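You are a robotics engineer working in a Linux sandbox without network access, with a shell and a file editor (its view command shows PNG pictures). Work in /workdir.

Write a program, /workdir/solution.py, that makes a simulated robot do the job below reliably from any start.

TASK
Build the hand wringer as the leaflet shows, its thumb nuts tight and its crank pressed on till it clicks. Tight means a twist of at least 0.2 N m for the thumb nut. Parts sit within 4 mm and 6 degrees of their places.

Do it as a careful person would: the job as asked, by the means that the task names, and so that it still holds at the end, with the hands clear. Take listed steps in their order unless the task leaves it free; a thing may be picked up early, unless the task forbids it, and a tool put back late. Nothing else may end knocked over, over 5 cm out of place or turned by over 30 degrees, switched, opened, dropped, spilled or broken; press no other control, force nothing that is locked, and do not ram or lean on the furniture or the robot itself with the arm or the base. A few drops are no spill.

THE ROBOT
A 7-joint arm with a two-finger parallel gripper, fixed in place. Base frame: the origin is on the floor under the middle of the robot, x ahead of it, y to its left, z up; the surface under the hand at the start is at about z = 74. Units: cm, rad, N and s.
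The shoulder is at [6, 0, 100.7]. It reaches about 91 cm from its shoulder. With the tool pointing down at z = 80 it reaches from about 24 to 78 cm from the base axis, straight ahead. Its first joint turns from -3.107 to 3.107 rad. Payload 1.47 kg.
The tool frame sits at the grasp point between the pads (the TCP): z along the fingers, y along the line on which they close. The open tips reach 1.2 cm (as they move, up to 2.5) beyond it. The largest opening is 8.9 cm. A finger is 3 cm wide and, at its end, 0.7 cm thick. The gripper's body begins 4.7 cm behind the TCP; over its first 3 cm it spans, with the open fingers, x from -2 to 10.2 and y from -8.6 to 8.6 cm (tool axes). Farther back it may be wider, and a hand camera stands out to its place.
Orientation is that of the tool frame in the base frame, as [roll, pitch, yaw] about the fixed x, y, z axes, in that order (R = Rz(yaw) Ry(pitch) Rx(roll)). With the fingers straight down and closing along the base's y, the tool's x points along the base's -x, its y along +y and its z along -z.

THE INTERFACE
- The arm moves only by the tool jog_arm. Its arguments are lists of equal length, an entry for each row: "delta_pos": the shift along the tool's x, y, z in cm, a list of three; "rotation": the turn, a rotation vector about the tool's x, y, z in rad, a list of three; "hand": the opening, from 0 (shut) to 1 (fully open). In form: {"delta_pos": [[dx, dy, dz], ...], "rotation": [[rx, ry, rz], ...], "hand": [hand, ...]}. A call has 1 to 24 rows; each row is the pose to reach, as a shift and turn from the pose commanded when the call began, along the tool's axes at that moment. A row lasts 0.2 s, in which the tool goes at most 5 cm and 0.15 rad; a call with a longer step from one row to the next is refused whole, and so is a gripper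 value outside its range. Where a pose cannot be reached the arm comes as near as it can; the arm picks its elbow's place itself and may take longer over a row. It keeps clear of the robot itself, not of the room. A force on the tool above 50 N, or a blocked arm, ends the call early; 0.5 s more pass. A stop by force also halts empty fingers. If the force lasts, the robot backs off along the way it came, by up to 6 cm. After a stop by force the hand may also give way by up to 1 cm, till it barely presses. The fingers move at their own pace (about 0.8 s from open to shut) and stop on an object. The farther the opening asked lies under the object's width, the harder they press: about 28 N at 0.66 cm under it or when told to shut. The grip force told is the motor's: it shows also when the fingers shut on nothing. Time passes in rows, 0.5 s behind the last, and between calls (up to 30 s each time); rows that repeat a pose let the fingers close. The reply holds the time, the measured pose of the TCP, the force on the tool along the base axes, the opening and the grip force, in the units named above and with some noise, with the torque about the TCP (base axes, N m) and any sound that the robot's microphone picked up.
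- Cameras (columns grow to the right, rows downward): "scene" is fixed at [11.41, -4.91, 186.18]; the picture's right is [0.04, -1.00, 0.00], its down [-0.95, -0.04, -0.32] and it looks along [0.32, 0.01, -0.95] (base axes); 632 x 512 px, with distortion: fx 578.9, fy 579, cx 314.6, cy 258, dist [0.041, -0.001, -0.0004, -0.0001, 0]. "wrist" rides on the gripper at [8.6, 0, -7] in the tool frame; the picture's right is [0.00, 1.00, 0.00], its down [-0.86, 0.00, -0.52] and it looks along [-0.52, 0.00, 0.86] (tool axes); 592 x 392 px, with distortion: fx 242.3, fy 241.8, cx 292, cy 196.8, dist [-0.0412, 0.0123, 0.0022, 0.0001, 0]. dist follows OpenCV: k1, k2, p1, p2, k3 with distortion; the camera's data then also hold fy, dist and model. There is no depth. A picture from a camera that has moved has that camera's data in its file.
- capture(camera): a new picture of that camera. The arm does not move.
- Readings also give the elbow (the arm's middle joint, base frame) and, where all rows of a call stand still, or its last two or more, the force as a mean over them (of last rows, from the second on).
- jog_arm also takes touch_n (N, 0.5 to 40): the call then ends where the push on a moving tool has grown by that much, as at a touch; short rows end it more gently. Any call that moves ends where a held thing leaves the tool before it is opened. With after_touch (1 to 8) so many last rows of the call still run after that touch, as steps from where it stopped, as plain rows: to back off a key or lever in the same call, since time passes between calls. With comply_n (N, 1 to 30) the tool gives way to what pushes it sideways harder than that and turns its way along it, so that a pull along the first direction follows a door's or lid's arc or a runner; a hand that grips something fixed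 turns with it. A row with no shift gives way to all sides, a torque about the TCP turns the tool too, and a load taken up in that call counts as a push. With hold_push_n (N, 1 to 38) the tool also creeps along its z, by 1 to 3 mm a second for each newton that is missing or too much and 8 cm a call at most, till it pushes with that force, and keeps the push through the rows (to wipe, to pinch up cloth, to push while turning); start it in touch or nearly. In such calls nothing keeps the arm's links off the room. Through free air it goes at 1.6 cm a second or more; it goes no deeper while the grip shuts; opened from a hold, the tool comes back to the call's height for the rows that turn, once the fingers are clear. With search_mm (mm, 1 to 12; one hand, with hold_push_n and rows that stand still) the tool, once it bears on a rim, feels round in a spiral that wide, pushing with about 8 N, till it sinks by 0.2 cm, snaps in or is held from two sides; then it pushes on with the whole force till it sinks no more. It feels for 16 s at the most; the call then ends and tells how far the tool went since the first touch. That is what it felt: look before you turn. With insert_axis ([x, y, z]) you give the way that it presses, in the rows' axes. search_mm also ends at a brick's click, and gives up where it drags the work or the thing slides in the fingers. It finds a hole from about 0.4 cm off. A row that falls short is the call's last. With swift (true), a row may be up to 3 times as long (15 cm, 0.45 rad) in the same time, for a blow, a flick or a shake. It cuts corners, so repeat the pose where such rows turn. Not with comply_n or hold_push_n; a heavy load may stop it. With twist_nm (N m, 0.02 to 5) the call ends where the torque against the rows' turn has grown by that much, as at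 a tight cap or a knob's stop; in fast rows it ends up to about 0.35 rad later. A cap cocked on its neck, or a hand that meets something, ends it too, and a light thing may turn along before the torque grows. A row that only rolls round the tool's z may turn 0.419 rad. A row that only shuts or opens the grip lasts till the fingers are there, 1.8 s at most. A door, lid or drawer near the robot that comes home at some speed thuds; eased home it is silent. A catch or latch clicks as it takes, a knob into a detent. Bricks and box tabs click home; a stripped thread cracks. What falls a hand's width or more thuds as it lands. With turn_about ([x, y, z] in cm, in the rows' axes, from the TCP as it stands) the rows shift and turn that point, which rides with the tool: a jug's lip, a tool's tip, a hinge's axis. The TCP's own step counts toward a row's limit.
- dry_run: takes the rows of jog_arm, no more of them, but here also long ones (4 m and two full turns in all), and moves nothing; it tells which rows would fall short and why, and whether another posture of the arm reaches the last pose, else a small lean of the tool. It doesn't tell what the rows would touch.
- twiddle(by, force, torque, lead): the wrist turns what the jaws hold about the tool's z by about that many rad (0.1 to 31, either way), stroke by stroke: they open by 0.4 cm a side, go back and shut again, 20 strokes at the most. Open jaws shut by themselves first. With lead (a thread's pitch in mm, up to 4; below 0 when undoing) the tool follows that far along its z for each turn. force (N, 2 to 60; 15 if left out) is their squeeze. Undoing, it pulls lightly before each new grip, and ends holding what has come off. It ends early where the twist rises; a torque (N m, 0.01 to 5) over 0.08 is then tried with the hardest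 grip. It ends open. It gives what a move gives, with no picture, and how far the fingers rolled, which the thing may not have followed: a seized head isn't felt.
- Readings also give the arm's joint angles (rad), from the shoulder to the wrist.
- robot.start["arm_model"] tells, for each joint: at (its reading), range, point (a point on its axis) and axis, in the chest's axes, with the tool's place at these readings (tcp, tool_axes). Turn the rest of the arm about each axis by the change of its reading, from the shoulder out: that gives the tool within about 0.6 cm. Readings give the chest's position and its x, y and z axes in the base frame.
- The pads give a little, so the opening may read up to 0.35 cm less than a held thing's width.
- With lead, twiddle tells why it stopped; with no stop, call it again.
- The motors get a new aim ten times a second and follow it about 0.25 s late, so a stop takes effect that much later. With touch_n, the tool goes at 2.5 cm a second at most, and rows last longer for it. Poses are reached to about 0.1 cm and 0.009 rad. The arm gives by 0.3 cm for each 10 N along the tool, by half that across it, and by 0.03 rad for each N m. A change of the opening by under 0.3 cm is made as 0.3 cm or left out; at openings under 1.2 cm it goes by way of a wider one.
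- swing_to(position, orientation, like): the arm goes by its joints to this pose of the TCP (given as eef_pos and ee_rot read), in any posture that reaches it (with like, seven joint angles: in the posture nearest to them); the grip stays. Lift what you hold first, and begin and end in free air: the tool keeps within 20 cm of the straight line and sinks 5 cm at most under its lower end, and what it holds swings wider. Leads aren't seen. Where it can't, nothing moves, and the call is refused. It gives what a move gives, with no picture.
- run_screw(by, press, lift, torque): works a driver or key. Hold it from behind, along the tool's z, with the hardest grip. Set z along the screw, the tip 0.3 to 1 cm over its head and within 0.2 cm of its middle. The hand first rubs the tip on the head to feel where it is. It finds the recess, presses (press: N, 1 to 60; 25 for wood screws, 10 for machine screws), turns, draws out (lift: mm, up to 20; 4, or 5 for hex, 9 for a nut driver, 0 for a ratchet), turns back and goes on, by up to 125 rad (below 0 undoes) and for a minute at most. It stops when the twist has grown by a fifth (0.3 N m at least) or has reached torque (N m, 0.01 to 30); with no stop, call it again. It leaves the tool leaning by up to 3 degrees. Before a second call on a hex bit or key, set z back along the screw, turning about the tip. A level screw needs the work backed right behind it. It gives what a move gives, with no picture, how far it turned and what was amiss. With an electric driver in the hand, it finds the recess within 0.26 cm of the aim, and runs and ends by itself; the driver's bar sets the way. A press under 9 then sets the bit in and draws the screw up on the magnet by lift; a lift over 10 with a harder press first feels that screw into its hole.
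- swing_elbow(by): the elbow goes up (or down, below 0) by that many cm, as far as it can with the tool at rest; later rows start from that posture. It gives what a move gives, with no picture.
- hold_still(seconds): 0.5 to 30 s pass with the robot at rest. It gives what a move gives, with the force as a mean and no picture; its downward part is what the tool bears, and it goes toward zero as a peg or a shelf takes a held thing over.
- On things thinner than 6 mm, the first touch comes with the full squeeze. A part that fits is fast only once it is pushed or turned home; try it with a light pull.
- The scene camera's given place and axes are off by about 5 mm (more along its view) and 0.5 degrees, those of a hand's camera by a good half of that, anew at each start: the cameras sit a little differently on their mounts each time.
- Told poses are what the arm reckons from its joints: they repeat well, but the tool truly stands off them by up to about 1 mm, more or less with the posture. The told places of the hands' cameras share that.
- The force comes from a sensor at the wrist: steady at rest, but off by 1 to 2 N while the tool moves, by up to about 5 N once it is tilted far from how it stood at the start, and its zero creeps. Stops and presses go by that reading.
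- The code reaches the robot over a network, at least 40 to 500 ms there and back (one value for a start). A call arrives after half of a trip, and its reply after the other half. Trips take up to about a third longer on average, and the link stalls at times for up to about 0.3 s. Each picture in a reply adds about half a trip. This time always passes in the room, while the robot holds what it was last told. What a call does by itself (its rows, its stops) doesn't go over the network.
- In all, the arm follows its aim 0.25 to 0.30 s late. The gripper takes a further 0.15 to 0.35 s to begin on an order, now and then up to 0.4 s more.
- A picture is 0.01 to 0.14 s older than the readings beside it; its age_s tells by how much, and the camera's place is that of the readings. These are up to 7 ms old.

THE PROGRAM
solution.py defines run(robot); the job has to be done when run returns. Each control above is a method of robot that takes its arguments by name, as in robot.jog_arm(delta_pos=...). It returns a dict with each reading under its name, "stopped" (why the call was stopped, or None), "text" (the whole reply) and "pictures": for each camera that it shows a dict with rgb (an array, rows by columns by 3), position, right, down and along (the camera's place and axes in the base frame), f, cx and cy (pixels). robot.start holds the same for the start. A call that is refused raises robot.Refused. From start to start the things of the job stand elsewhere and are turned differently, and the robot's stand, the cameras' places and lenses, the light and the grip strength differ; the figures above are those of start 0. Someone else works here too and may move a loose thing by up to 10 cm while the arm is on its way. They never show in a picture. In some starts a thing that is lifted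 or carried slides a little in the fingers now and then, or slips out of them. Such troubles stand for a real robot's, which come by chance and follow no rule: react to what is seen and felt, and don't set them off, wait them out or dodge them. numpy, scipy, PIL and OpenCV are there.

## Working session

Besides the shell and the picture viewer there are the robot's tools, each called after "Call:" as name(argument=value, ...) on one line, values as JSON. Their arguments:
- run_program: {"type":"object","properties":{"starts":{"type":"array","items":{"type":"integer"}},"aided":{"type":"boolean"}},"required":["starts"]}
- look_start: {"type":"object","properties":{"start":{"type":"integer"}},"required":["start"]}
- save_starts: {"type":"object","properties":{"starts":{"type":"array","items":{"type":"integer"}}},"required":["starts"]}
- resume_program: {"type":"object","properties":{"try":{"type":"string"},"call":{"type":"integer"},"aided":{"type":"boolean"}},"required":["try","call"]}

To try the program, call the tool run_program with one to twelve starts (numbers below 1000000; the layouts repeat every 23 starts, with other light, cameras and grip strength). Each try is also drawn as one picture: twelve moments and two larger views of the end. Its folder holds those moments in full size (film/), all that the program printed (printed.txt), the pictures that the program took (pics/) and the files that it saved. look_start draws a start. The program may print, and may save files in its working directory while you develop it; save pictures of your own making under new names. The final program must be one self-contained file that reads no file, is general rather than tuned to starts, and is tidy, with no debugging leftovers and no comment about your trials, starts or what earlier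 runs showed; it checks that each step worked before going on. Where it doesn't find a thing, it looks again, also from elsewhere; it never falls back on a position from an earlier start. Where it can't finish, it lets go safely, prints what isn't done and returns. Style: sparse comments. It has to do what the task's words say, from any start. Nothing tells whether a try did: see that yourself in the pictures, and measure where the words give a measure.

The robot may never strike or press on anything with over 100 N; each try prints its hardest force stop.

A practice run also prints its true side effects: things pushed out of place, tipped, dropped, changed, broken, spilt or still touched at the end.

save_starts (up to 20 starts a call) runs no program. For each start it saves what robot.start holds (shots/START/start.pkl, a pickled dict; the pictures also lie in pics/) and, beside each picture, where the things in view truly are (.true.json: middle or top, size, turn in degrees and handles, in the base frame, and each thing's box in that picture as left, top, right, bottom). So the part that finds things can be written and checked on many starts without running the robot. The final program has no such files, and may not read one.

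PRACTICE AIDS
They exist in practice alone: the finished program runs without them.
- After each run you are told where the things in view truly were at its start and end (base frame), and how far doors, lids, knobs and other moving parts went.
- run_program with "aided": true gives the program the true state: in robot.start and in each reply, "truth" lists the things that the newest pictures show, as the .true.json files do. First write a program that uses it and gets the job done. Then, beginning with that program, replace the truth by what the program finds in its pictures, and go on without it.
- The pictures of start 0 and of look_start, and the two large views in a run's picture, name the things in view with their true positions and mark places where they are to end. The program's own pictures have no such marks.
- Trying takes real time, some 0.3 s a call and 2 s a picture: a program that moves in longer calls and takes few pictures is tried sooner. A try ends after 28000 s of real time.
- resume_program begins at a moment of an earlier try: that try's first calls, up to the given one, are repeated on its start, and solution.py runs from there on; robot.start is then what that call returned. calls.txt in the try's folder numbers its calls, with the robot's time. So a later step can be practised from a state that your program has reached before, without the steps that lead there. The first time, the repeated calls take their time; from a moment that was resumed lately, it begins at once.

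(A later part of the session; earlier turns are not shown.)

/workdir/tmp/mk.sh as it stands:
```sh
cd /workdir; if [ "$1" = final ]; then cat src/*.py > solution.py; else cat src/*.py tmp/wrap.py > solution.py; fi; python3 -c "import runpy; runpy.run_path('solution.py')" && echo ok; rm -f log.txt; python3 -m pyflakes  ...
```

```bash
cd /workdir && cat src/l_job.py
```

```text
ENDS, AXLE = (-ROD_X, ROD_X), 7.1
# The nuts' pitch in mm, their twist in N m, and the angle from a rod's tip down to the bridge.
PITCH, TIGHT, RUN_DOWN = 1.25, 0.28, 36.5
RODS = ((-ROD_X, -ROD_Y), (ROD_X, ROD_Y), (-ROD_X, ROD_Y), (ROD_X, -ROD_Y))
# The leaflet's steps: each part with its seat in the bed's axes.
STEPS = [(kind, pose(place)) for kind, places in (
    (PAN, [(0, 0, BED_TOP)]),
    (PEDESTAL, [(x, 0, BED_TOP) for x in ENDS]),
    (DRIVE, [(0, 0, AXLE)]),
    (WOOD, [(x, 0, AXLE) for x in ENDS]),
    (IDLE, [(0, 0, 11.2)]),
    (PRESSURE, [(x, 0, 11.2) for x in ENDS]),
    (SPRING, [(x, y, 13.0) for x, y in RODS]),
    (BRIDGE, [(0, 0, 15.4)]),
    (NUT, [(x, y, 16.2) for x, y in RODS]),
    (CRANK, [(COLLAR, 0, AXLE)])) for place in places]
NUDGES = 0.12 * np.array([(0, 0), (0, 0), (1, 0), (-1, 0), (0, 1), (0, -1)])


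class Job:
    def __init__(self, robot):
        self.robot, self.world = robot, World()
        self.arm = Arm(robot, self.world)
        self.sight = Sight(robot, self.arm, self.world)
        self.planner = Planner(self.arm, self.world)
        self.todo, self.origin, self.target, self.lost = list(STEPS), None, None, None
        self.drags, self.holds = 0, {}

    @property
    def bed(self):
        return self.world.of(BED)[0]

    def build(self):
        self.sight.survey()
        self.choose_end()
        while self.todo:
            if self.todo[0][0] is CRANK:
                self.check_nuts()
            self.step(*self.todo[0])
            self.todo.pop(0)

    def choose_end(self):
        """Turns the bed's axes so that the crank comes to the end where there is more room for it."""
        crank = Thing(CRANK, pose(R=CRANK.rests[0]))
        options = []
        for T in (self.bed.T, self.bed.T @ pose(R=rz(math.pi))):
            wringer = World()
            wringer.things = [Thing(BED, T)] + [Thing(kind, T @ seat) for kind, seat in STEPS[:-1]]
            wringer.things += [t for t in self.world.things if t.kind in SCENERY]
            planner, hanging = Planner(self.arm, wringer), Thing(CRANK, T @ STEPS[-1][1])
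            goals = planner.seat_goals(*STEPS[-1])
            puts = [(cost, planner.put(crank, grasp, width, goals))
                    for cost, grasp, width in grasps(crank) if suits(CRANK, grasp)]
            cost = min((cost + put.cost for cost, put in puts if put), default=20.0)
            options.append((cost + 3.0 * (planner.handle_grip(hanging) is None), T))
        self.world.move_bed(min(options, key=lambda option: option[0])[1])

    def step(self, kind, seat):
        """Brings one part to its seat, starting over after a mishap."""
        self.planner.snags, why = [], "it cannot be turned the right way"
        for _ in range(10):
            try:
                self.target = None
                self.recover()
                if self.fetch(kind, seat):
                    return
            except Lost as lost:
                self.lost, why = lost.thing, lost
            except Trouble as trouble:
                self.planner.snags += [] if self.target is None else [self.target]
                why = trouble
        raise Failure(why)

    def recover(self):
        """Empties the hand, and looks for a part that has been lost."""
        arm, lost = self.arm, self.lost
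        if arm.load:
            self.lay_aside()
        if lost:
            self.world.things.remove(lost)
            self.lost, self.world.dropped = None, True
            arm.line(moved(arm.aim, 4 * UP), step=1.0, rest=8)
            arm.grip(OPEN)
            self.sight.look_around(lost.kind, lost.middle)
            if len(self.world.of(lost.kind)) < lost.kind.count:
                self.sight.search([lost.kind])

    def find(self, kind):
        """A loose part of this kind, freshly seen from close by."""
        def merit(thing):
            snags = sum(np.linalg.norm(T[:2, 3] - thing.middle[:2]) < 3 for T in self.planner.snags)
            return thing.score + 0.5 * (self.bed.beyond(thing.middle[:2]) < 0) - 0.3 * snags

        for _ in range(12):
            guess = max((t for t in self.world.loose() if t.kind is kind), key=merit, default=None)
            self.arm.grip(OPEN)
            if guess is None:
                self.sight.search([kind])
                continue
            thing = self.sight.look(guess)
            if thing:
                return thing
            if len(self.world.of(kind)) < kind.count:
                self.sight.look_around(kind, guess.middle)
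        raise Trouble(f"the {kind.name} was not found")

    def fetch(self, kind, seat):
        """Takes a part to its seat; False if it, or a neighbour, first had to be set down elsewhere."""
        planner, thing = self.planner, self.find(kind)
        self.target = thing.T
        drag = kind is PAN and self.drags < 3 and planner.drag(thing)
        if drag:
            self.drag(*drag)
            return False
        plan = planner.plan(thing, planner.seat_goals(kind, seat), fitting=True)
        if plan:
            self.pick(thing, plan[0])
            self.mount(seat, plan[1])
            return True
        gaps = {t: t.distance(apply(thing.T, kind.skin)).min() for t in self.world.loose() if t is not thing}
        options = []
        for mover in [thing] + sorted((t for t in gaps if gaps[t] < 4), key=gaps.get):
            plan = planner.relocation(mover)
            if plan:
                options.append((plan[0].cost + 4 * (mover is not thing and mover.kind.radius > 8), mover, *plan))
                if options[-1][0] < 5:
                    break
        if not options:
            raise Trouble(f"the {kind.name} cannot be gripped")
        _, mover, take, put = min(options, key=lambda option: option[0])
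        self.pick(mover, take)
        self.set_down(put)
        planner.snags.append(self.target)
        return False

    def drag(self, T, shift):
        """Slides the pan from inside, away from what leaves no room for a finger beside it."""
        arm = self.arm
        self.drags += 1
        arm.travel(moved(T, 6 * UP))
        arm.grip(0)
        if arm.line(T, step=0.5, touch_n=4):
            arm.line(moved(T, shift), step=0.3, rest=1, touch_n=6)
            arm.line(moved(arm.aim, -1.2 * unit(shift)))
        arm.line(moved(arm.aim, 6 * UP))

    def pick(self, thing, take):
        arm, name = self.arm, thing.kind.name
        T = self.target = thing.T @ take.grasp
        rise = UP * clear_of(thing, T, take.width)
        arm.grip(take.opening)
        arm.travel(moved(T, rise))
        if not self.sight.confirm(thing):
            raise Trouble(f"the {name} has been moved")
        T = thing.T @ take.grasp
        if arm.line(moved(T, 0.6 * UP), step=1.0, touch_n=5):
            arm.line(T, step=0.2, rest=1, touch_n=5)
        if arm.T[2, 3] < T[2, 3] + 0.25:
            arm.grip(0)
        if arm.opening or abs(arm.width - take.width) > 0.35:
            arm.grip(take.opening)
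            arm.line(moved(T, rise), step=1.5)
            raise Trouble(f"the {name} was not gripped")
        off = inv(T) @ arm.T
        arm.load, arm.grasp = thing, take.grasp @ pose(off[:3, 3] * [1, 0, 1], ry(rotvec(off[:3, :3])[1]))
        self.origin = thing.T
        self.sight.memorise()
        arm.line(moved(arm.aim, rise), step=1.5)

    def set_down(self, put):
        arm = self.arm
        self.target = put.goal @ arm.grasp
        arm.travel(moved(self.target, 4 * UP))
        self.sight.check_load(self.sight.snap())
        T = put.goal @ arm.grasp
        arm.line(moved(T, 4 * UP))
        if arm.line(moved(T, UP), step=0.5, touch_n=4):
            arm.line(moved(T, UP * (put.drop - 0.1)), step=0.15, touch_n=4)
        arm.release(put.opening)
        arm.line(moved(arm.aim, 6 * UP))

    def lay_aside(self):
        """Puts the held part down in the open; a long one goes back where it came from."""
        arm = self.arm
        goals = self.planner.rest_goals(arm.load)
        if arm.load.kind.radius > 8:
            goals.append(Goal(-2.0, self.origin, (0, 0.4), upward(4)))
        put = self.planner.put(arm.load, arm.grasp, arm.width, goals)
        if not put:
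            raise Trouble(f"there is no place to put the {arm.load.kind.name} down")
        self.set_down(put)

    def line_up(self, seat, put, offset):
        """Measures the held part and the bed from `offset` off the seat; gives the way to put it there."""
        arm, load, searched = self.arm, self.arm.load, False
        for _ in range(4):
            self.target = put.goal @ arm.grasp
            arm.travel(moved(self.target, self.bed.T[:3, :3] @ offset))
            local = inv(self.bed.T) @ put.goal
            view = self.sight.snap()
            known = self.sight.check_load(view)
            if not self.sight.track_bed([view]) and not searched:
                self.sight.find_bed()
                searched = True
            goals = self.planner.seat_goals(load.kind, seat)
            same = min(goals, key=lambda goal: apart(goal.pose, self.bed.T @ local)[1])
            put = (self.planner.put(load, arm.grasp, arm.width, [same])
                   or self.planner.put(load, arm.grasp, arm.width, goals))
            if not known or not put or (load.kind is NUT and not centred(arm.grasp, 0.45)):
                raise Trouble(f"the {load.kind.name} has slid in the fingers")
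            far, angle = apart(moved(put.goal @ arm.grasp, self.bed.T[:3, :3] @ offset), arm.T)
            if far < 0.5 and angle < 0.05:
                return put
        raise Trouble(f"the {load.kind.name} cannot be lined up")

    def mount(self, seat, put):
        """Fits the held part at its seat, aiming a little differently after each miss."""
        arm, thing = self.arm, self.arm.load
        kind, rise = thing.kind, rise_for(thing.kind, seat)
        offset, across = (np.array([STAND_OFF, 0, 0]), [1, 2]) if kind is CRANK else (rise * UP, [0, 1])
        fit = {CRANK: self.press_on, NUT: self.start_thread}.get(kind, self.lower)
        for shift in NUDGES:
            put = self.line_up(seat, put, offset)
            T = moved(put.goal @ arm.grasp, self.bed.T[:3, across] @ shift)
            if fit(T, seat, put.drop) and self.finish(seat, put):
                return
            back = self.bed.T[:3, :3] @ offset
            arm.line(moved(arm.aim, back * (1 - (arm.aim - T)[:3, 3] @ back / (back @ back))), step=1.0)
        raise Trouble(f"the {kind.name} does not go on")

    def finish(self, seat, put):
        """Lets the fitted part go and checks it; if it sits badly, takes it up again and gives False."""
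        arm, thing = self.arm, self.arm.load
        kind, self.holds[thing] = thing.kind, Take(0.0, arm.grasp, arm.width, put.opening)
        arm.release(put.opening)
        thing.seat = seat if kind is CRANK else inv(self.bed.T) @ put.goal
        thing.T = self.bed.T @ thing.seat
        if kind is NUT:
            self.screw_down(thing)
            return True
        arm.line(moved(arm.aim, unit(put.away) * max(6.0, np.linalg.norm(put.away))), step=2.0)
        if kind is CRANK:
            self.hang(thing)
            return True
        seen = self.sight.check_seat(thing)
        if seen and fits(seen.T, thing.T):
            return True
        thing.seat = None
        if not seen:
            raise Lost(thing)
        thing.T = seen.T
        self.pick(thing, self.holds[thing])
        return False

    def lower(self, T, seat, drop):
        """Lowers the held part to `drop` over the tool pose T, following where it is pushed aside."""
        arm, kind, meet = self.arm, self.arm.load.kind, ROD_TOP - seat[2, 3]
        # Blocks that come down on a roller's shaft keep outward, off its shoulder.
        outward = 0.1 * np.sign(seat[0, 3]) * self.bed.T[:3, 0] * (kind in (WOOD, PRESSURE))
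        legs, push = [(1.0, 1.0, outward), (-0.3, 0.12, outward)], 6
        if kind in THREADED:
            legs, push = [(meet + 0.4, 0.3, 0), (meet - 0.7, 0.12, 0)] + legs, 9
        drift = np.zeros(3)
        for tries in range(5):
            if tries:
                self.wiggle(arm.load.middle, 0.3 if kind is BRIDGE else 0.2)
            for height, step, aside in legs:
                goal = moved(T, UP * max(height, drop or height) + aside + drift)
                if (arm.aim - goal)[2, 3] > 0.05 and not arm.line(goal, step=step, rest=1, touch_n=push):
                    break
            left, push = (arm.T - T)[2, 3], 6
            drift += (arm.T - arm.aim)[:3, 3] * [1, 1, 0]
            if left < drop + (0.15 if kind is BRIDGE and tries < 3 else 0.35) or np.linalg.norm(drift) > 0.5:
                break
        # A part that is well onto its rods may be left to fall the last bit.
        return left < drop + 0.35 or (kind in THREADED and left < min(drop + 0.9, meet - 1.6))

    def wiggle(self, centre, depth):
        """Lets a part that has caught on an edge sink by `depth` while it is moved to and fro in all directions."""
        arm, middle, poses = self.arm, pose(centre), []
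        for i in range(46):
            shift = 0.25 * math.sin(0.7 * i) * flat(0.27 * i) + UP * (0.05 - (depth + 0.05) * i / 45)
            poses.append(middle @ pose(shift, rz(0.008 * math.sin(0.42 * i))) @ inv(middle) @ arm.T)
        arm.rows(poses)

    def start_thread(self, T, seat, _):
        """Sets the held nut on its rod's tip and gives it a quarter turn; False if it does not get there."""
        arm, meet = self.arm, ROD_TOP - seat[2, 3]
        axis = pose((T @ inv(arm.grasp))[:3, 3])
        if not arm.line(moved(T, UP * (meet + 0.4)), rest=2, touch_n=5):
            return False
        if arm.line(moved(T, UP * (meet - 0.6)), step=0.06, touch_n=3):
            return False
        arm.rows([axis @ pose(-UP * 0.1 * PITCH * a / (2 * math.pi), rz(-a)) @ inv(axis) @ arm.aim
                  for a in np.arange(0.1, 1.55, 0.1)])
        arm.line(moved(arm.aim, -0.2 * UP), step=0.05, touch_n=3)
        return True

    def screw_down(self, nut):
        """Runs a started nut down to its seat, till it is both felt to be tight and seen to be down."""
        arm, turned = self.arm, 0.0
        for tries in range(4):
            if tries and not self.reach_nut(nut, turned):
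                self.let_be(nut)
                continue
            tight, turned = self.tighten(nut, turned)
            early = tight and turned < 0.7 * RUN_DOWN and tries < 2
            if early:
                arm.twiddle(-3, torque=3 * TIGHT, lead=-PITCH)
                turned -= abs(arm.reply["fingers rolled"])
            self.let_be(nut)
            seen = self.sight.check_seat(nut)
            if early:
                self.settle_bridge()
            elif tight and (not seen or (seen.T - nut.T)[2, 3] < 0.5):
                return
            elif not seen:
                raise Lost(nut)
        raise Failure("a thumb nut does not come tight")

    def over(self, nut, turned):
        """The upright tool pose for turning a nut that has been run down by this angle."""
        left = max(0.0, RUN_DOWN - turned) * 0.1 * PITCH / (2 * math.pi)
        facing = heading(-(nut.T @ self.holds[nut].grasp)[:3, 0])
        return pose(nut.T[:3, 3] + UP * (left + 0.7 + tip(2.6)), downward(facing))

    def reach_nut(self, nut, turned):
        """Brings the open fingers round a nut that is on its rod; False if they do not get there."""
        self.arm.grip(self.holds[nut].opening)
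        if not self.arm.get_to(moved(self.over(nut, 0.0), 2 * UP)):
            return False
        self.sight.track_bed([self.sight.snap()])
        return self.arm.line(self.over(nut, turned), step=0.4, touch_n=5)

    def let_be(self, thing):
        """Opens the fingers from a fitted part and lifts them clear."""
        self.arm.grip(self.holds[thing].opening)
        self.arm.line(moved(self.arm.aim, 6 * UP), step=2.0)

    def tighten(self, nut, turned):
        """Turns on the nut between the fingers; gives whether the twist rose to TIGHT, and the angle reached."""
        arm = self.arm
        arm.line(self.over(nut, turned))
        for _ in range(4):
            arm.twiddle(31, torque=TIGHT, lead=PITCH)
            turned += arm.reply["fingers rolled"]
            if "rose to the torque" in arm.stopped or "on nothing" in arm.stopped:
                break
            arm.line(moved(arm.aim, UP * (self.over(nut, turned) - arm.aim)[2, 3]), rest=1, touch_n=5)
        return "rose to the torque" in arm.stopped, turned

    def settle_bridge(self):
        """Takes the bridge by its rib and works it down, in case it has caught on a rod's shoulder."""
        arm, bridge = self.arm, self.world.fitted(BRIDGE)[0]
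        T = moved(bridge.T @ self.holds[bridge].grasp, 0.3 * UP)
        arm.grip(self.holds[bridge].opening)
        if arm.get_to(moved(T, 6 * UP)) and arm.line(T, step=0.5, touch_n=5):
            arm.grip(0)
            for _ in range(2):
                self.wiggle(bridge.middle, 0.3)
        self.let_be(bridge)

    def check_nuts(self):
        """Tries all the nuts once more, since each may have been eased by the next."""
        for nut in sorted(self.world.fitted(NUT), key=lambda nut: nut.seat[0, 3]):
            if not (self.reach_nut(nut, RUN_DOWN) and self.tighten(nut, RUN_DOWN)[0]):
                print("A thumb nut was not found tight when it was tried again.")
            self.let_be(nut)

    def press_on(self, T, *_):
        """Pushes the held crank onto the stub, feeling for it if need be; True at the click."""
        arm, out = self.arm, self.bed.T[:3, 0]
        arm.line(moved(T, 1.6 * out), rest=2)
        idle = arm.force @ out
        arm.line(T, step=0.08, touch_n=3)
        if not arm.clicked and (arm.T - T)[:3, 3] @ out > 0.4:
            arm.rows([arm.aim] * 3, hold_push_n=14, search_mm=5, insert_axis=(-out @ arm.aim[:3, :3]).tolist())
        while not arm.clicked and arm.force @ out - idle < 20 and (arm.aim - T)[:3, 3] @ out > -1.8:
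            if not arm.line(moved(arm.aim, -0.2 * out), rest=3):
                break
        clicked = arm.clicked
        arm.line(moved(arm.T, 0.03 * out))
        return clicked

    def hang(self, crank):
        """Closes the fingers on the crank's handle, which shows that it is on and makes it hang straight."""
        arm, T = self.arm, self.planner.handle_grip(crank)
        arm.grip(7.3)
        if T is None or not arm.get_to(moved(T, 8 * UP)):
            return
        if arm.line(T, step=0.5, touch_n=4):
            arm.grip(0)
        felt = arm.width > 1.0
        arm.grip(max(3.5, arm.opening))
        arm.line(moved(T, 8 * UP), step=1.0)
        if not felt:
            raise Lost(crank)

    def leave(self):
        """Lets go of whatever is still held and lifts the hand clear."""
        arm = self.arm
        with contextlib.suppress(Trouble):
            if arm.load:
                self.lay_aside()
        with contextlib.suppress(Trouble):
            if arm.load:
                arm.line(moved(arm.aim, UP * (TABLE - arm.aim[2, 3])), step=0.5, touch_n=4)
        arm.release(max(arm.opening, arm.width + 1.4 * (arm.opening == 0)))
        G, _ = arm.gate(arm.aim, TABLE + ROD_TOP + 12)
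        arm.line(moved(arm.aim, 8 * UP) if G is None else G)


def run(robot):
    job = Job(robot)
    try:
        job.build()
    except (Trouble, Failure, robot.Refused) as why:
        print(f"Not done ({why}): " + ", ".join(kind.name for kind, _ in job.todo))
    job.leave()
```

```bash
cd /workdir && export OMP_NUM_THREADS=1 OPENBLAS_NUM_THREADS=1; cat tmp/sim.py | head -80; bash tmp/mk.sh; timeout 550 python3 tmp/sim.py 0 311 313 292 2>&1 | tail -20
```

```text
# kinematic simulation: sim.py SEED world...   (world = start number with fit2.pkl or data.pkl)
__name__='x'
exec(open('/workdir/tmp/rp.py').read())
def world_of(n):
    if n<200:
        d=rundir(n); D=pickle.load(open(d+'/data.pkl','rb')); m,th=pickle.load(open(d+'/fit2.pkl','rb')); st=dict(D['start'])
    else:
        D=data(n); s=[s for s in D['snaps'] if len(s['things'])>10][0]; th=[(t[0],t[1]) for t in s['things']]; st=dict(D['start']); d=rdir(n)
    st['pictures']={c:json.load(open('%s/pics/000_%s.json'%(d,c))) for c in ('wrist','scene')}
    st.setdefault('stopped',None)
    return st,[Thing(KN[a],T) for a,T in th]
NOTES=[]
def note(*a): NOTES.append(' '.join(str(x) for x in a))
class Sim:
    class Refused(Exception): pass
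    def __init__(s,st):
        s.start=st; s.kin=Kinematics(st); s.q=np.array(st['joint angles']); s.T=s.aim=T_of(st); s.w=8.88; s.job=None; s.calls=0; s.t=0
        s.q=s.kin.descend(s.T,s.q,s.q,0,True)
    def reply(s,stopped=None):
        s.calls+=1
        return {'eef_pos':s.T[:3,3].tolist(),'ee_rot':Rotation.from_matrix(s.T[:3,:3]).as_euler('xyz').tolist(),'joint angles':s.q.tolist(),'grip_width':s.w,'ft_force':[0,0,0],'stopped':stopped,'gripper_force':0,'fingers rolled':38}
    def check(s,T,q,what,lim):
        a=s.job.arm; r=a.room(T,q)
        if r<lim: note('CLOSE %.2f'%r,what,sys._getframe(4).f_code.co_name,s.job.todo and s.job.todo[0][0].name)
    def jog_arm(s,delta_pos,rotation,hand,**o):
        A=s.aim; caller=sys._getframe(2).f_code.co_name; prev=A
        for d,r in zip(delta_pos,rotation):
            T=A@pose(d,turn(r)); far,ang=apart(prev,T); assert far<5 and ang<.15,(far,ang); prev=T
            s.t+=max(.2,far/2.5 if 'touch_n' in o else 0)
            q=s.kin.descend(T,s.q,s.q,0.02,True); F=s.kin.forward(q)[0]
            if apart(F,T)[0]>.2 or apart(F,T)[1]>.02:
                note('SHORT',caller,sys._getframe(3).f_code.co_name,q); s.q,s.T,s.aim=q,F,F; return s.reply()
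            if np.abs(q-s.q).max()>.6: note('JUMP',caller,s.q,q)
            s.q,s.T,s.aim=q,T,T
            if caller=='steer': s.check(T,q,'steer',0.3)
        s.t+=.7
        s.w=hand[-1]*OPEN if hand[-1]>0 else (s.w if s.job.arm.load else s.job.want)
        return s.reply()
    def swing_to(s,position,orientation,like):
        s.T=s.aim=pose(position,Rotation.from_euler('xyz',orientation).as_matrix()); s.t+=1+np.abs(s.q-like).max(); s.q=np.array(like)
        if s.q[1]<-.85: note('LOWQ1',s.q,sys._getframe(4).f_code.co_name)
        return s.reply()
    def twiddle(s,**k): s.w=4; s.t+=140; return s.reply('rose to the torque')
Sight.snap=lambda s:1
def _look(s,t):
    v=s.close_views(t)
    if len(v)<2: note('VIEWS',len(v),t.kind.name,t.middle)
    return t
Sight.look=_look; Sight.confirm=lambda s,t:True; Sight.memorise=lambda s:None; Sight.check_load=lambda s,v:True; Sight.track_bed=lambda s,v:True
Sight.check_seat=lambda s,t:t
def _survey(s):
    s.arm.grip(OPEN); th=s.world.things; s.world.things=[]
    v=s.sweep(53, 40, (-48, -24, 0, 24, 48)); s.world.things=th; bed=s.world.of(BED)[0]; facing = s.outward(bed.middle) + math.pi
    near = s.visit(eye_pose(bed.T[:3, 3] + 6 * UP, facing + a, 0.35, 31) for a in (-1.9, 0, 1.9))
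    if len(v)<5 or len(near)<2: note('SURVEY',len(v),len(near))
Sight.survey=_survey
def _search(s,k): raise Failure('missing '+k[0].name)
Sight.search=_search
def _fit(s,T,seat,drop): return s.arm.line(moved(T,UP*drop))
Job.lower=Job.press_on=_fit
def _thread(s,T,seat,_):
    arm=s.arm; arm.line(moved(T,UP*.85)); axis = pose((T @ inv(arm.grasp))[:3, 3])
    arm.rows([axis @ pose(R=rz(-a)) @ inv(axis) @ arm.aim for a in np.arange(0.1, 1.55, 0.1)]); return True
Job.start_thread=_thread
_pick=Job.pick
_hang=Job.hang
def hang(s,c):
    s.want=2.0
    if s.planner.handle_grip(c) is None: note('NO HANDLE GRIP')
    _hang(s,c)
Job.hang=hang
def pick(s,t,take): s.want=take.width; return _pick(s,t,take)
Job.pick=pick
_drag=Job.drag
def drag(s,T,shift):
    s.want=0; _drag(s,T,shift); p=s.world.of(PAN)[0]; p.T=moved(p.T,shift-1.9*unit(shift))
Job.drag=drag
_sd=Job.set_down
def sd(s,put):
    t=s.arm.load; _sd(s,put); t.T=put.goal; note('set down',t.kind.name,'flips',flips(t.kind,t.T[:3,:3]),'drop',put.drop,'%.1f'%put.cost)
ok
    plan spring flips 1 [52. 13. 75.] 2.7+2.9 4s 
    SHORT line let_be [ 0.98  1.03 -0.    0.42  0.    1.68 -0.13] 
    SHORT line let_be [ 0.89  1.01 -0.    0.42  0.    1.7   0.04] 
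    plan thumb nut flips 0 [76. 26. 76.] None 2s 
    set down thumb nut flips 0 drop 0 0.3 
    !! a pose is out of reach ['travel', 'get_to', 'reach_nut'] 
    SHORT line let_be [ 0.89  1.02 -0.    0.42  0.    1.7   0.04] 
    plan crank flips 0 [72. 37. 76.] None 1s 
    set down crank flips 0 drop 0 0.1 
== 313 layout 14 seed 0 ok missing 0 calls 422 t1849 cpu114
    plan spring flips 0 [78. 14. 75.] 1.2+0.9 18s 
    SHORT line let_be [ 0.95  1.01 -0.    0.42  0.    1.71  0.08] 
    plan thumb nut flips 0 [74. 28. 76.] None 3s 
    set down thumb nut flips 0 drop 0 0.0 
    plan thumb nut flips 0 [80. 26. 76.] None 2s 
    plan thumb nut flips 0 [80. 26. 76.] 1.4+0.1 14s 
    set down thumb nut flips 0 drop 0 0.1 
    plan crank flips 0 [76. 33. 76.] None 1s 
    set down crank flips 0 drop 0 0.1 
== 292 layout 16 seed 0 ok missing 0 calls 372 t1751 cpu65
```

```bash
cd /workdir && cat src/a_base.py src/i_arm.py src/j_sight.py
```

```text
import collections
import contextlib
import copy
import functools
import itertools
import math

import cv2
import numpy as np
from scipy import ndimage
from scipy.spatial.transform import Rotation

UP = np.array([0.0, 0.0, 1.0])
TABLE, BOARD, BED_TOP = 74.0, 0.9, 2.1
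ROD_X, ROD_Y, ROD_TOP, COLLAR = 11.5, 3.0, 17.05, 15.1
OPEN = 8.88
CAMERA = np.array([8.625, 0.0, -7.0])
CAMERA_TILT = 0.5434


class Trouble(Exception):
    """An attempt did not work."""


class Failure(Exception):
    """A step cannot be done."""


def unit(v):
    v = np.asarray(v, float)
    return v / (np.linalg.norm(v, axis=-1, keepdims=True) + 1e-12)


def wrap(a, period=2 * math.pi):
    return (a + period / 2) % period - period / 2


def turn(w):
    return cv2.Rodrigues(np.asarray(w, float))[0]


def rotvec(R):
    return Rotation.from_matrix(R).as_rotvec()


def rx(a):
    return turn([a, 0, 0])


def ry(a):
    return turn([0, a, 0])


def rz(a):
    return turn([0, 0, a])


def pose(p=(0, 0, 0), R=None):
    T = np.eye(4)
    T[:3, 3] = p
    if R is not None:
        T[:3, :3] = R
    return T


def inv(T):
    return pose(-T[:3, :3].T @ T[:3, 3], T[:3, :3].T)


def apply(T, X):
    return np.asarray(X, float) @ T[:3, :3].T + T[:3, 3]


def moved(T, d):
    return pose(T[:3, 3] + d, T[:3, :3])


def between(A, B, f):
    return pose(A[:3, 3] + f * (B[:3, 3] - A[:3, 3]), A[:3, :3] @ turn(f * rotvec(A[:3, :3].T @ B[:3, :3])))


def apart(A, B):
    return np.linalg.norm(A[:3, 3] - B[:3, 3]), np.linalg.norm(rotvec(A[:3, :3].T @ B[:3, :3]))


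def heading(v):
    return math.atan2(v[1], v[0])


def flat(a):
    return np.array([math.cos(a), math.sin(a), 0.0])


def downward(yaw, lean=0.0):
    """Tool axes with the camera facing `yaw` and the fingers leaning that way by `lean`."""
    return rz(yaw) @ ry(-lean) @ np.diag([-1.0, 1.0, -1.0])


LENS = pose(CAMERA, ry(-CAMERA_TILT) @ rz(math.pi / 2))


class Lost(Trouble):
    """The held part left the fingers."""

    def __init__(self, thing):
        super().__init__(f"the {thing.kind.name} slipped out of the fingers")
        self.thing = thing


class NoWay(Trouble):
    """The arm cannot get to a pose."""


class Arm:
    """Moves the hand, keeping it and its load clear of what is known."""

    def __init__(self, robot, world):
        self.robot, self.world, self.kin = robot, world, Kinematics(robot.start)
        self.load, self.grasp = None, None
        self.read(robot.start)
        self.aim = self.T
        self.opening = 0.0 if self.reply["gripper_force"] > 10 else min(OPEN, self.width)

    def read(self, reply):
        self.reply = reply
        self.T = pose(reply["eef_pos"], Rotation.from_euler("xyz", reply["ee_rot"]).as_matrix())
        self.q, self.width = np.array(reply["joint angles"]), reply["grip_width"]
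        self.force = np.array(reply.get("mean force", reply["ft_force"]))
        self.stopped = reply["stopped"] or ""
        self.clicked = any(sound in str(reply.get("heard", "")) for sound in ("snap", "click"))
        if self.load:
            self.load.T = self.T @ inv(self.grasp)

    def after(self, reply, goal):
        self.read(reply)
        fell_short = apart(self.T, goal)[0] > 0.3 + 0.04 * np.linalg.norm(self.force)
        self.aim = self.T if self.stopped or fell_short else goal
        if self.load and ("left the tool" in self.stopped or (self.opening == 0 and self.width < 0.5)):
            lost, self.load = self.load, None
            raise Lost(lost)
        return not self.stopped

    def rows(self, poses, **options):
        """Runs through the poses; False if something stopped the tool."""
        for i in range(0, len(poses), 24):
            steps = [inv(self.aim) @ T for T in poses[i:i + 24]]
            reply = self.robot.jog_arm(delta_pos=[D[:3, 3].tolist() for D in steps],
                                       rotation=[rotvec(D[:3, :3]).tolist() for D in steps],
                                       hand=[self.opening / OPEN] * len(steps), **options)
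            if not self.after(reply, poses[i:i + 24][-1]):
                return False
        return True

    def line(self, T, step=3.0, rest=0, **options):
        start, (far, angle) = self.aim, apart(self.aim, T)
        n = int(max(far / step, angle / 0.12)) + 1
        done = self.rows([between(start, T, (i + 1) / n) for i in range(n)] + [T] * rest, **options)
        if "as far along" in self.stopped:
            self.aim = between(start, T, (self.T - start)[:3, 3] @ (T - start)[:3, 3] / (far * far + 1e-9))
        return done

    def grip(self, opening):
        if min(OPEN, opening) != self.opening:
            self.opening = min(OPEN, opening)
            self.rows([self.aim] * 3)

    def release(self, opening):
        self.load = None
        self.grip(opening)

    def twiddle(self, by, **options):
        self.load = None
        self.read(self.robot.twiddle(by=by, **options))
        self.aim, self.opening = self.T, self.width

    def bulk(self, T, q=None):
        """The hand at T, with its load and forearm, as balls."""
        balls = [placed(T, hand_balls(round(self.width, 1)))]
        if self.load:
            balls.append(specks(apply(T @ inv(self.grasp), self.load.kind.skin)))
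        if q is not None:
            balls.append(self.kin.links(q))
        return np.vstack(balls)

    def room(self, T, q=None):
        return self.world.clearance(self.bulk(T, q), skip=[self.load])

    def can_stand(self, T):
        q = self.kin.solve(T, self.q)
        return q is not None and self.room(T, q) >= 2.0

    @staticmethod
    def stations(A, B):
        far, angle = apart(A, B)
        return [between(A, B, f) for f in np.linspace(0, 1, int(max(far / 2.5, angle / 0.12)) + 2)]

    def clear_line(self, A, B, margin):
        needed = min(margin, self.room(A) - 0.15, self.room(B) - 0.15)
        return all(self.room(T) >= needed for T in self.stations(A, B)[1:-1])

    def steer(self, T):
        """Goes straight to T: fast in the open, feeling its way near things."""
        poses = self.stations(self.aim, T)
        near = np.array([self.room(P) < 2.0 for P in poses])
        for careful, leg in itertools.groupby(zip(near[:-1] | near[1:], poses[1:]), lambda pair: pair[0]):
            if not self.rows([P for _, P in leg], **({"touch_n": 12} if careful else {})):
                self.line(moved(self.aim, 1.5 * unit((poses[0] - poses[-1])[:3, 3])), step=0.5)
                raise NoWay("the way was blocked")

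    def gate(self, T, height):
        """A pose at `height` or more over T, drawn aside or leaned as far as needed, and its joints."""
        inward = -unit((T[:3, 3] - self.kin.shoulder) * [1, 1, 0])
        aside = np.cross(UP, inward)
        for (lean, side), margin, pull in itertools.product(((0, 0), (0.35, 0), (0.2, 6), (0.2, -6)), (0.3, 0.08),
                                                            (0, 3, -3, 6, -6, 10, 15)):
            G = pose(T[:3, 3] + UP * max(0.0, height - T[2, 3]) + inward * pull + aside * side,
                     turn(aside * lean) @ T[:3, :3])
            q = self.kin.solve(G, self.q, margin)
            if q is not None and self.clear_line(T, G, 1.0):
                return G, q
        return None, None

    def sweep(self, a, b):
        """Waypoints for going by the joints from a to b; None if that passes close to anything."""
        n = int(np.abs(b - a).max() / 0.05) + 2
        path = [a + (b - a) * f for f in np.linspace(0, 1, n)]
        poses = [self.kin.forward(q)[0] for q in path]
        if any(self.world.headroom(self.bulk(T, q)) < 0 or self.room(T, q) < 3.0 for T, q in zip(poses, path)):
            return None
        for pieces in range(1, 6):
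            marks = np.linspace(0, n - 1, pieces + 1).round().astype(int)
            if all(self.bow(poses[i:j + 1]) < 9 for i, j in zip(marks, marks[1:])):
                break
        return [(poses[i], path[i]) for i in marks[1:]]

    @staticmethod
    def bow(poses):
        X = np.array([T[:3, 3] for T in poses])
        sag = min(X[0, 2], X[-1, 2]) - X[:, 2].min()
        return max(np.linalg.norm(X - np.linspace(X[0], X[-1], len(X)), axis=1).max(), 3 * sag)

    def swing(self, T, q, halvings=2):
        try:
            reply = self.robot.swing_to(position=T[:3, 3].tolist(), like=q.tolist(),
                                        orientation=Rotation.from_matrix(T[:3, :3]).as_euler("xyz").tolist())
        except self.robot.Refused as why:
            if halvings:
                half = (self.q + q) / 2
                self.swing(self.kin.forward(half)[0], half, halvings - 1)
                self.swing(T, q, halvings - 1)
            elif self.clear_line(self.aim, T, 2.0):
                self.steer(T)
            else:
                raise NoWay(f"a swing was refused: {why}")
            return
        if not self.after(reply, T):
            raise NoWay(f"a swing was stopped: {self.stopped}")

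    def travel(self, T):
        """Goes to T through free air."""
        q = self.kin.stretch(T, self.q)
        if q is None:
            raise NoWay("a pose is out of reach")
        if np.abs(q - self.q).max() > 0.9 or apart(self.aim, T)[0] > 18 or not self.clear_line(self.aim, T, 2.0):
            self.cross(T)
        for _ in range(2):
            if apart(self.aim, self.T)[0] > 0.25:
                self.aim = self.T
            if max(apart(self.aim, T)) > 0.005:
                self.steer(T)
        if apart(self.T, T)[0] > 0.5:
            raise NoWay("the arm fell short")

    def get_to(self, T):
        try:
            self.travel(T)
        except NoWay:
            return False
        return True

    def cross(self, T):
        for height in np.arange(min(self.aim[2, 3], T[2, 3]), TABLE + 45, 3.0):
            (A, _), (B, b) = self.gate(self.aim, height), self.gate(T, height)
            if A is None or B is None:
                continue
            stops = self.sweep(self.kin.descend(A, self.q, self.q, 0.0, True), b)
            if stops:
                if apart(self.aim, A)[0] > 0.01:
                    self.steer(A)
                for stop in stops[:-1] + [(B, b)]:
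                    self.swing(*stop)
                return
        raise NoWay("there is no free way")


def eye_pose(target, yaw, tilt, distance):
    """The tool pose that shows `target` from `distance`, the camera facing `yaw` and tilted up by `tilt`."""
    R = downward(yaw, tilt - CAMERA_TILT)
    ray = flat(yaw) * math.sin(tilt - 0.1) - UP * math.cos(tilt - 0.1)
    return pose(np.asarray(target) - distance * ray - R @ CAMERA, R)


def fits(T, seat):
    return all(np.less(apart(T, seat), (0.33, 0.1)))


class Sight:
    """Takes pictures with the hand's camera and keeps the world up to date."""

    def __init__(self, robot, arm, world):
        self.robot, self.arm, self.world = robot, arm, world
        self.mount, self.tone, self.searches = np.eye(4), None, 0
        self.recent, self.likenesses, self.grasp = [], [], None
        self.shift = np.array(robot.start["pictures"]["wrist"]["position"]) - apply(arm.T, CAMERA)
        scene = robot.start["pictures"]["scene"]
        eye, along = np.array(scene["position"]), np.array(scene["along"])
        self.centre = eye + along * (TABLE - eye[2]) / along[2]

    def snap(self):
        view = View(self.robot.capture(camera="wrist")["pictures"]["wrist"], self.mount, self.shift)
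        view.hide_hand(self.arm.width)
        if self.tone is not None:
            view.colours = colour_maps(view.rgb, self.tone)
        if self.arm.load:
            self.arm.load.T = view.tool @ inv(self.arm.grasp)
        return view

    def outward(self, point):
        return heading(point - self.arm.kin.shoulder)

    def visit(self, poses, most=99):
        """Pictures from those of the poses that the arm can get to."""
        views = []
        for T in poses:
            if len(views) < most and self.arm.can_stand(T) and self.arm.get_to(T):
                views.append(self.snap())
        return views

    def sweep(self, radius, height, degrees):
        angles = self.outward(self.centre) + np.radians(degrees)
        if wrap(self.outward(self.arm.T[:3, 3]) - angles.mean()) > 0:
            angles = angles[::-1]
        foot = np.r_[self.arm.kin.shoulder[:2], TABLE]
        return self.visit(eye_pose(foot + flat(a) * radius, a + math.pi, 0.0, height) for a in angles)

    def survey(self):
        """Calibrates the hand's camera and finds everything on the table."""
        world = self.world
        self.arm.grip(OPEN)
        views = self.sweep(53, 40, (-48, -24, 0, 24, 48))
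        if len(views) < 3:
            raise Trouble("the table cannot be looked over")
        hand_view = copy.copy(views[0])
        hand_view.rgb = np.sort([v.rgb for v in views], axis=0)[-2]
        hand_view.free = np.ones_like(hand_view.free)
        place_camera(hand_view)
        calibrate(hand_view, [], [], [], (3, 2, 1.5))
        self.tone = table_tone(views)
        for view in views:
            view.hide_hand(OPEN)
            view.colours = colour_maps(view.rgb, self.tone)
        self.find_leaflet(views)
        world.detect(views, [BED] + BOARDS, self.centre, 70)
        while not world.of(BED):
            self.search([BED])
        bed = world.of(BED)[0]
        facing = self.outward(bed.middle) + math.pi
        near = self.visit(eye_pose(bed.T[:3, 3] + 6 * UP, facing + a, 0.35, 31) for a in (-1.9, 0, 1.9))
        calibrate(hand_view, [bed], views + near, world.things, (4, 3, 2, 2, 1.5, 1.5))
        for kinds in (PARTS[:4], PARTS[4:]):
            world.detect(views, kinds, self.centre, 70)

    def find_leaflet(self, views):
        pictures = [reply["pictures"]["scene"] for reply in (self.robot.start, self.robot.capture(camera="scene"))]
        scenes = [View(picture, np.eye(4), 0) for picture in pictures]
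        for view in scenes:
            view.colours = colour_maps(view.rgb, table_tone(scenes))
        for group in (scenes, views):
            if not self.world.of(LEAFLET):
                self.world.detect(group, [LEAFLET], self.centre, 60)

    def search(self, kinds):
        """Looks over the whole table again, from other places each time."""
        self.searches += 1
        if self.searches > 8:
            raise Trouble(f"the {kinds[0].name} is nowhere to be seen")
        radius, height = ((45, 33), (62, 33), (53, 40), (38, 35))[(self.searches - 1) % 4]
        views = self.sweep(radius, height, np.arange(-60, 61, 20) + (7, -7, 0)[self.searches % 3])
        if views:
            self.world.detect(views, kinds, self.centre, 85)

    def viewpoints(self, thing, distance):
        """Tool poses round a thing, those first from which most of it shows."""
        X = apply(thing.T, thing.kind.marrow[:40])
        others = [t for t in self.world.things if t is not thing and t is not self.arm.load]
        options = []
        for rank, (turned, tilt) in enumerate(((0.7, 0.45), (-0.7, 0.45), (1.3, 0.35), (-1.3, 0.35), (0.0, 0.35),
                                               (0.0, 0.0), (0.9, -0.15), (-0.9, -0.15), (0.0, -0.3), (0.0, -0.55))):
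            T = eye_pose(thing.middle, self.outward(thing.middle) + math.pi + turned, tilt, distance)
            hidden = np.any([t.entry(X, apply(T, CAMERA) - X) < 1 for t in others], axis=0).mean()
            options.append((0.05 * rank + hidden, T))
        return [T for _, T in sorted(options, key=lambda option: option[0])]

    def close_views(self, thing):
        distance = 21 + 0.6 * max(0.0, thing.kind.radius - 5)
        self.recent = self.visit(self.viewpoints(thing, distance) + self.viewpoints(thing, distance + 9), 2)
        return self.recent

    def look(self, thing):
        """Looks closely at a loose thing and its neighbours; gives it as it lies now, or None."""
        world, kind = self.world, thing.kind
        views = self.close_views(thing)
        near = {t.kind for t in world.loose() if t.distance(thing.middle[None])[0] < 10 + kind.radius}
        for group, radius in ((PARTS[:4], 13), (PARTS[4:], 8 + 0.5 * kind.radius)):
            kinds = [k for k in group if k in near or k is kind or len(world.of(k)) < k.count]
            if kinds and views:
                world.detect(views, kinds, thing.middle, radius, close=True)
        if thing in world.things:
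            world.things.remove(thing)
        thing = self.nearest(kind, thing.middle, 4.0)
        if thing and views and kind.radius < 8:
            world.try_leaning(thing, views)
        return thing

    def nearest(self, kind, point, within):
        found = [(np.linalg.norm((t.middle - point)[:2]), t) for t in self.world.loose() if t.kind is kind]
        return min((f for f in found if f[0] < within), key=lambda f: f[0], default=(0, None))[1]

    def look_around(self, kind, point):
        """Looks for a part that has gone from near `point`."""
        foot = np.r_[point[:2], TABLE]
        options = ((0.8, 0.3), (-0.8, 0.3), (0.0, 0.0), (0.0, -0.35), (0.8, -0.2), (-0.8, -0.2))
        views = self.visit((eye_pose(foot, self.outward(foot) + math.pi + a, tilt, 34) for a, tilt in options), 3)
        if views:
            self.world.detect(views, [kind], foot, 22)

    def refit(self, thing, views, firm, higher=0.0):
        """A copy of the thing, fitted to the pictures and scored; None if too little of it is in view."""
        others = [t for t in self.world.things if t is not thing]
        guess = Thing(thing.kind, moved(thing.T, higher * UP))
        refine(guess, views, others, firm, (4, 3, 2, 1.5, 1.5))
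        return guess if judge(guess, views, others) else None

    def confirm(self, thing):
        """Fits a part to one more picture; False if it is not where it was seen."""
        view, firm = self.snap(), firmness(0.1, 0.01, spin=0.03)
        now = self.refit(thing, [view], firm)
        if now and now.score < 0.2:
            return False
        thing.T = (self.refit(thing, self.recent + [view], firm) or thing).T
        return True

    def check_seat(self, thing):
        """A part that was just let go, as the pictures show it; None if it is not to be seen there."""
        for look in (lambda: [self.snap()], lambda: self.close_views(thing)):
            views, seen = look(), None
            self.track_bed(views)
            for higher in (0.0, 0.6, 1.2):
                guess = self.refit(thing, views, firmness(0.15, 0.05, 0.25), higher)
                if guess and guess.score > (seen.score + 0.05 if seen else 0.2):
                    seen = guess
                if seen and fits(seen.T, thing.T):
                    return seen
        return seen

    def memorise(self):
        """Fits the gripped part to a picture and learns the edges that it shows."""
        view, load = self.snap(), self.arm.load
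        refine(load, [view], [], slackness(view.tool, 0.06, 0.06, 0.02), (3, 2, 1.5))
        self.grasp = self.arm.grasp = inv(load.T) @ view.tool
        self.likenesses = [(kind, share / (edges_met(view, Thing(kind, load.T)) + 3))
                           for kind, share in ((likeness(view, load, self.world.things), 0.7), (load.kind, 0.3))]

    def check_load(self, view):
        """Measures how the held part has slid in the fingers; False if that cannot be made out."""
        load, (x, y, z) = self.arm.load, view.tool[:3, :3].T
        load.T = view.tool @ inv(self.grasp)
        pads, angle = apply(view.tool, (0, 0, 1.5)), min(0.4, 1.5 / load.kind.radius)
        pivot = np.r_[np.cross(y, load.middle - pads), y]
        aside, deeper, fall = (np.r_[d, 0, 0, 0] for d in (x, z, unit(y * y[2] - UP)))
        fine = lattice((aside, 0.2, 13), (deeper, 0.2, 13), (pivot, angle / 4, 13))
        guesses = []
        for spans in ((), ((pivot, angle, 41), (fall, 0.15, 5)), ((fall, 1.0, 41), (pivot, angle / 3, 13)),
                      ((aside, 0.4, 11), (deeper, 0.4, 11), (pivot, angle / 2, 15)),
                      ((aside, 1.0, 17), (deeper, 1.0, 17), (pivot, angle, 13))):
            guess = Thing(self.likenesses[0][0], load.T)
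            if spans:
                leap(guess, [view], [], lattice(*spans), 34)
                leap(guess, [view], [], fine, 8, 0.75)
            refine(guess, [view], [], slackness(view.tool, 0.1, 0.2, 0.03), (3, 2, 1.5, 1.5))
            guess.score = sum(weight * edges_met(view, Thing(kind, guess.T)) for kind, weight in self.likenesses)
            slide = np.linalg.norm(apply(guess.T @ inv(load.T), pads) - pads)
            guess.evidence = guess.score - 0.08 * slide - 0.6 * apart(guess.T, load.T)[1] - 0.05 * bool(spans)
            guesses.append(guess)
        best = max(guesses, key=lambda guess: guess.evidence)
        load.score = best.score
        if best.score < 0.33:
            return False
        load.T, self.arm.grasp = best.T, inv(best.T) @ view.tool
        if best is not guesses[0]:
            self.grasp = self.arm.grasp
        return True

    def track_bed(self, views):
        """Fits the bed to new pictures; False if they do not show it where it was."""
        seen = self.refit(self.world.of(BED)[0], views, firmness(0.04, 1e-4, 0.04, 0.002))
        if not seen or seen.score < 0.25:
            return False
        self.world.move_bed(seen.T)
        return True

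    def find_bed(self):
        """Finds the bed again, with what is built on it, looking past the held part."""
        world, here = self.world, self.arm.aim
        if self.track_bed(self.visit((moved(here, here[:3, 1] * side + 5 * UP) for side in (12, -12)), 1)):
            return
        bed = world.of(BED)[0]
        foot = bed.T[:3, 3]
        poses = ((eye_pose(foot, self.outward(foot) + math.pi + a, 0.2, 40), side) for a, side in
                 ((-1.0, 16), (-1.0, -16), (1.0, 16), (1.0, -16), (0.0, 16), (0.0, -16)))
        views = self.visit((T @ pose((0, side, 0)) for T, side in poses), 4)
        built = [t for t in world.things if t.seat is not None]
        rest = [t for t in world.things if t is not bed and t not in built and t is not self.arm.load]
        best = Thing(BED, bed.T)
        for guess in [best] + list(world.guess(views, [BED], foot, 16, False, [])):
            if guess.T[:3, 0] @ bed.T[:3, 0] < 0:
                guess.T = guess.T @ pose(R=rz(math.pi))
            for _ in range(2):
                world.settle(guess, views, rest + [Thing(t.kind, guess.T @ t.seat) for t in built], False)
            best = max(best, guess, key=lambda t: t.evidence)
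        if best.score < 0.25:
            raise Trouble("the bed is not to be seen")
        # These far views are less exact than the close ones before, and count only if the bed has clearly moved.
        if any(np.greater(apart(best.T, bed.T), (0.45, 0.025))):
            world.move_bed(moved(best.T, UP * (bed.T - best.T)[2, 3]))
```

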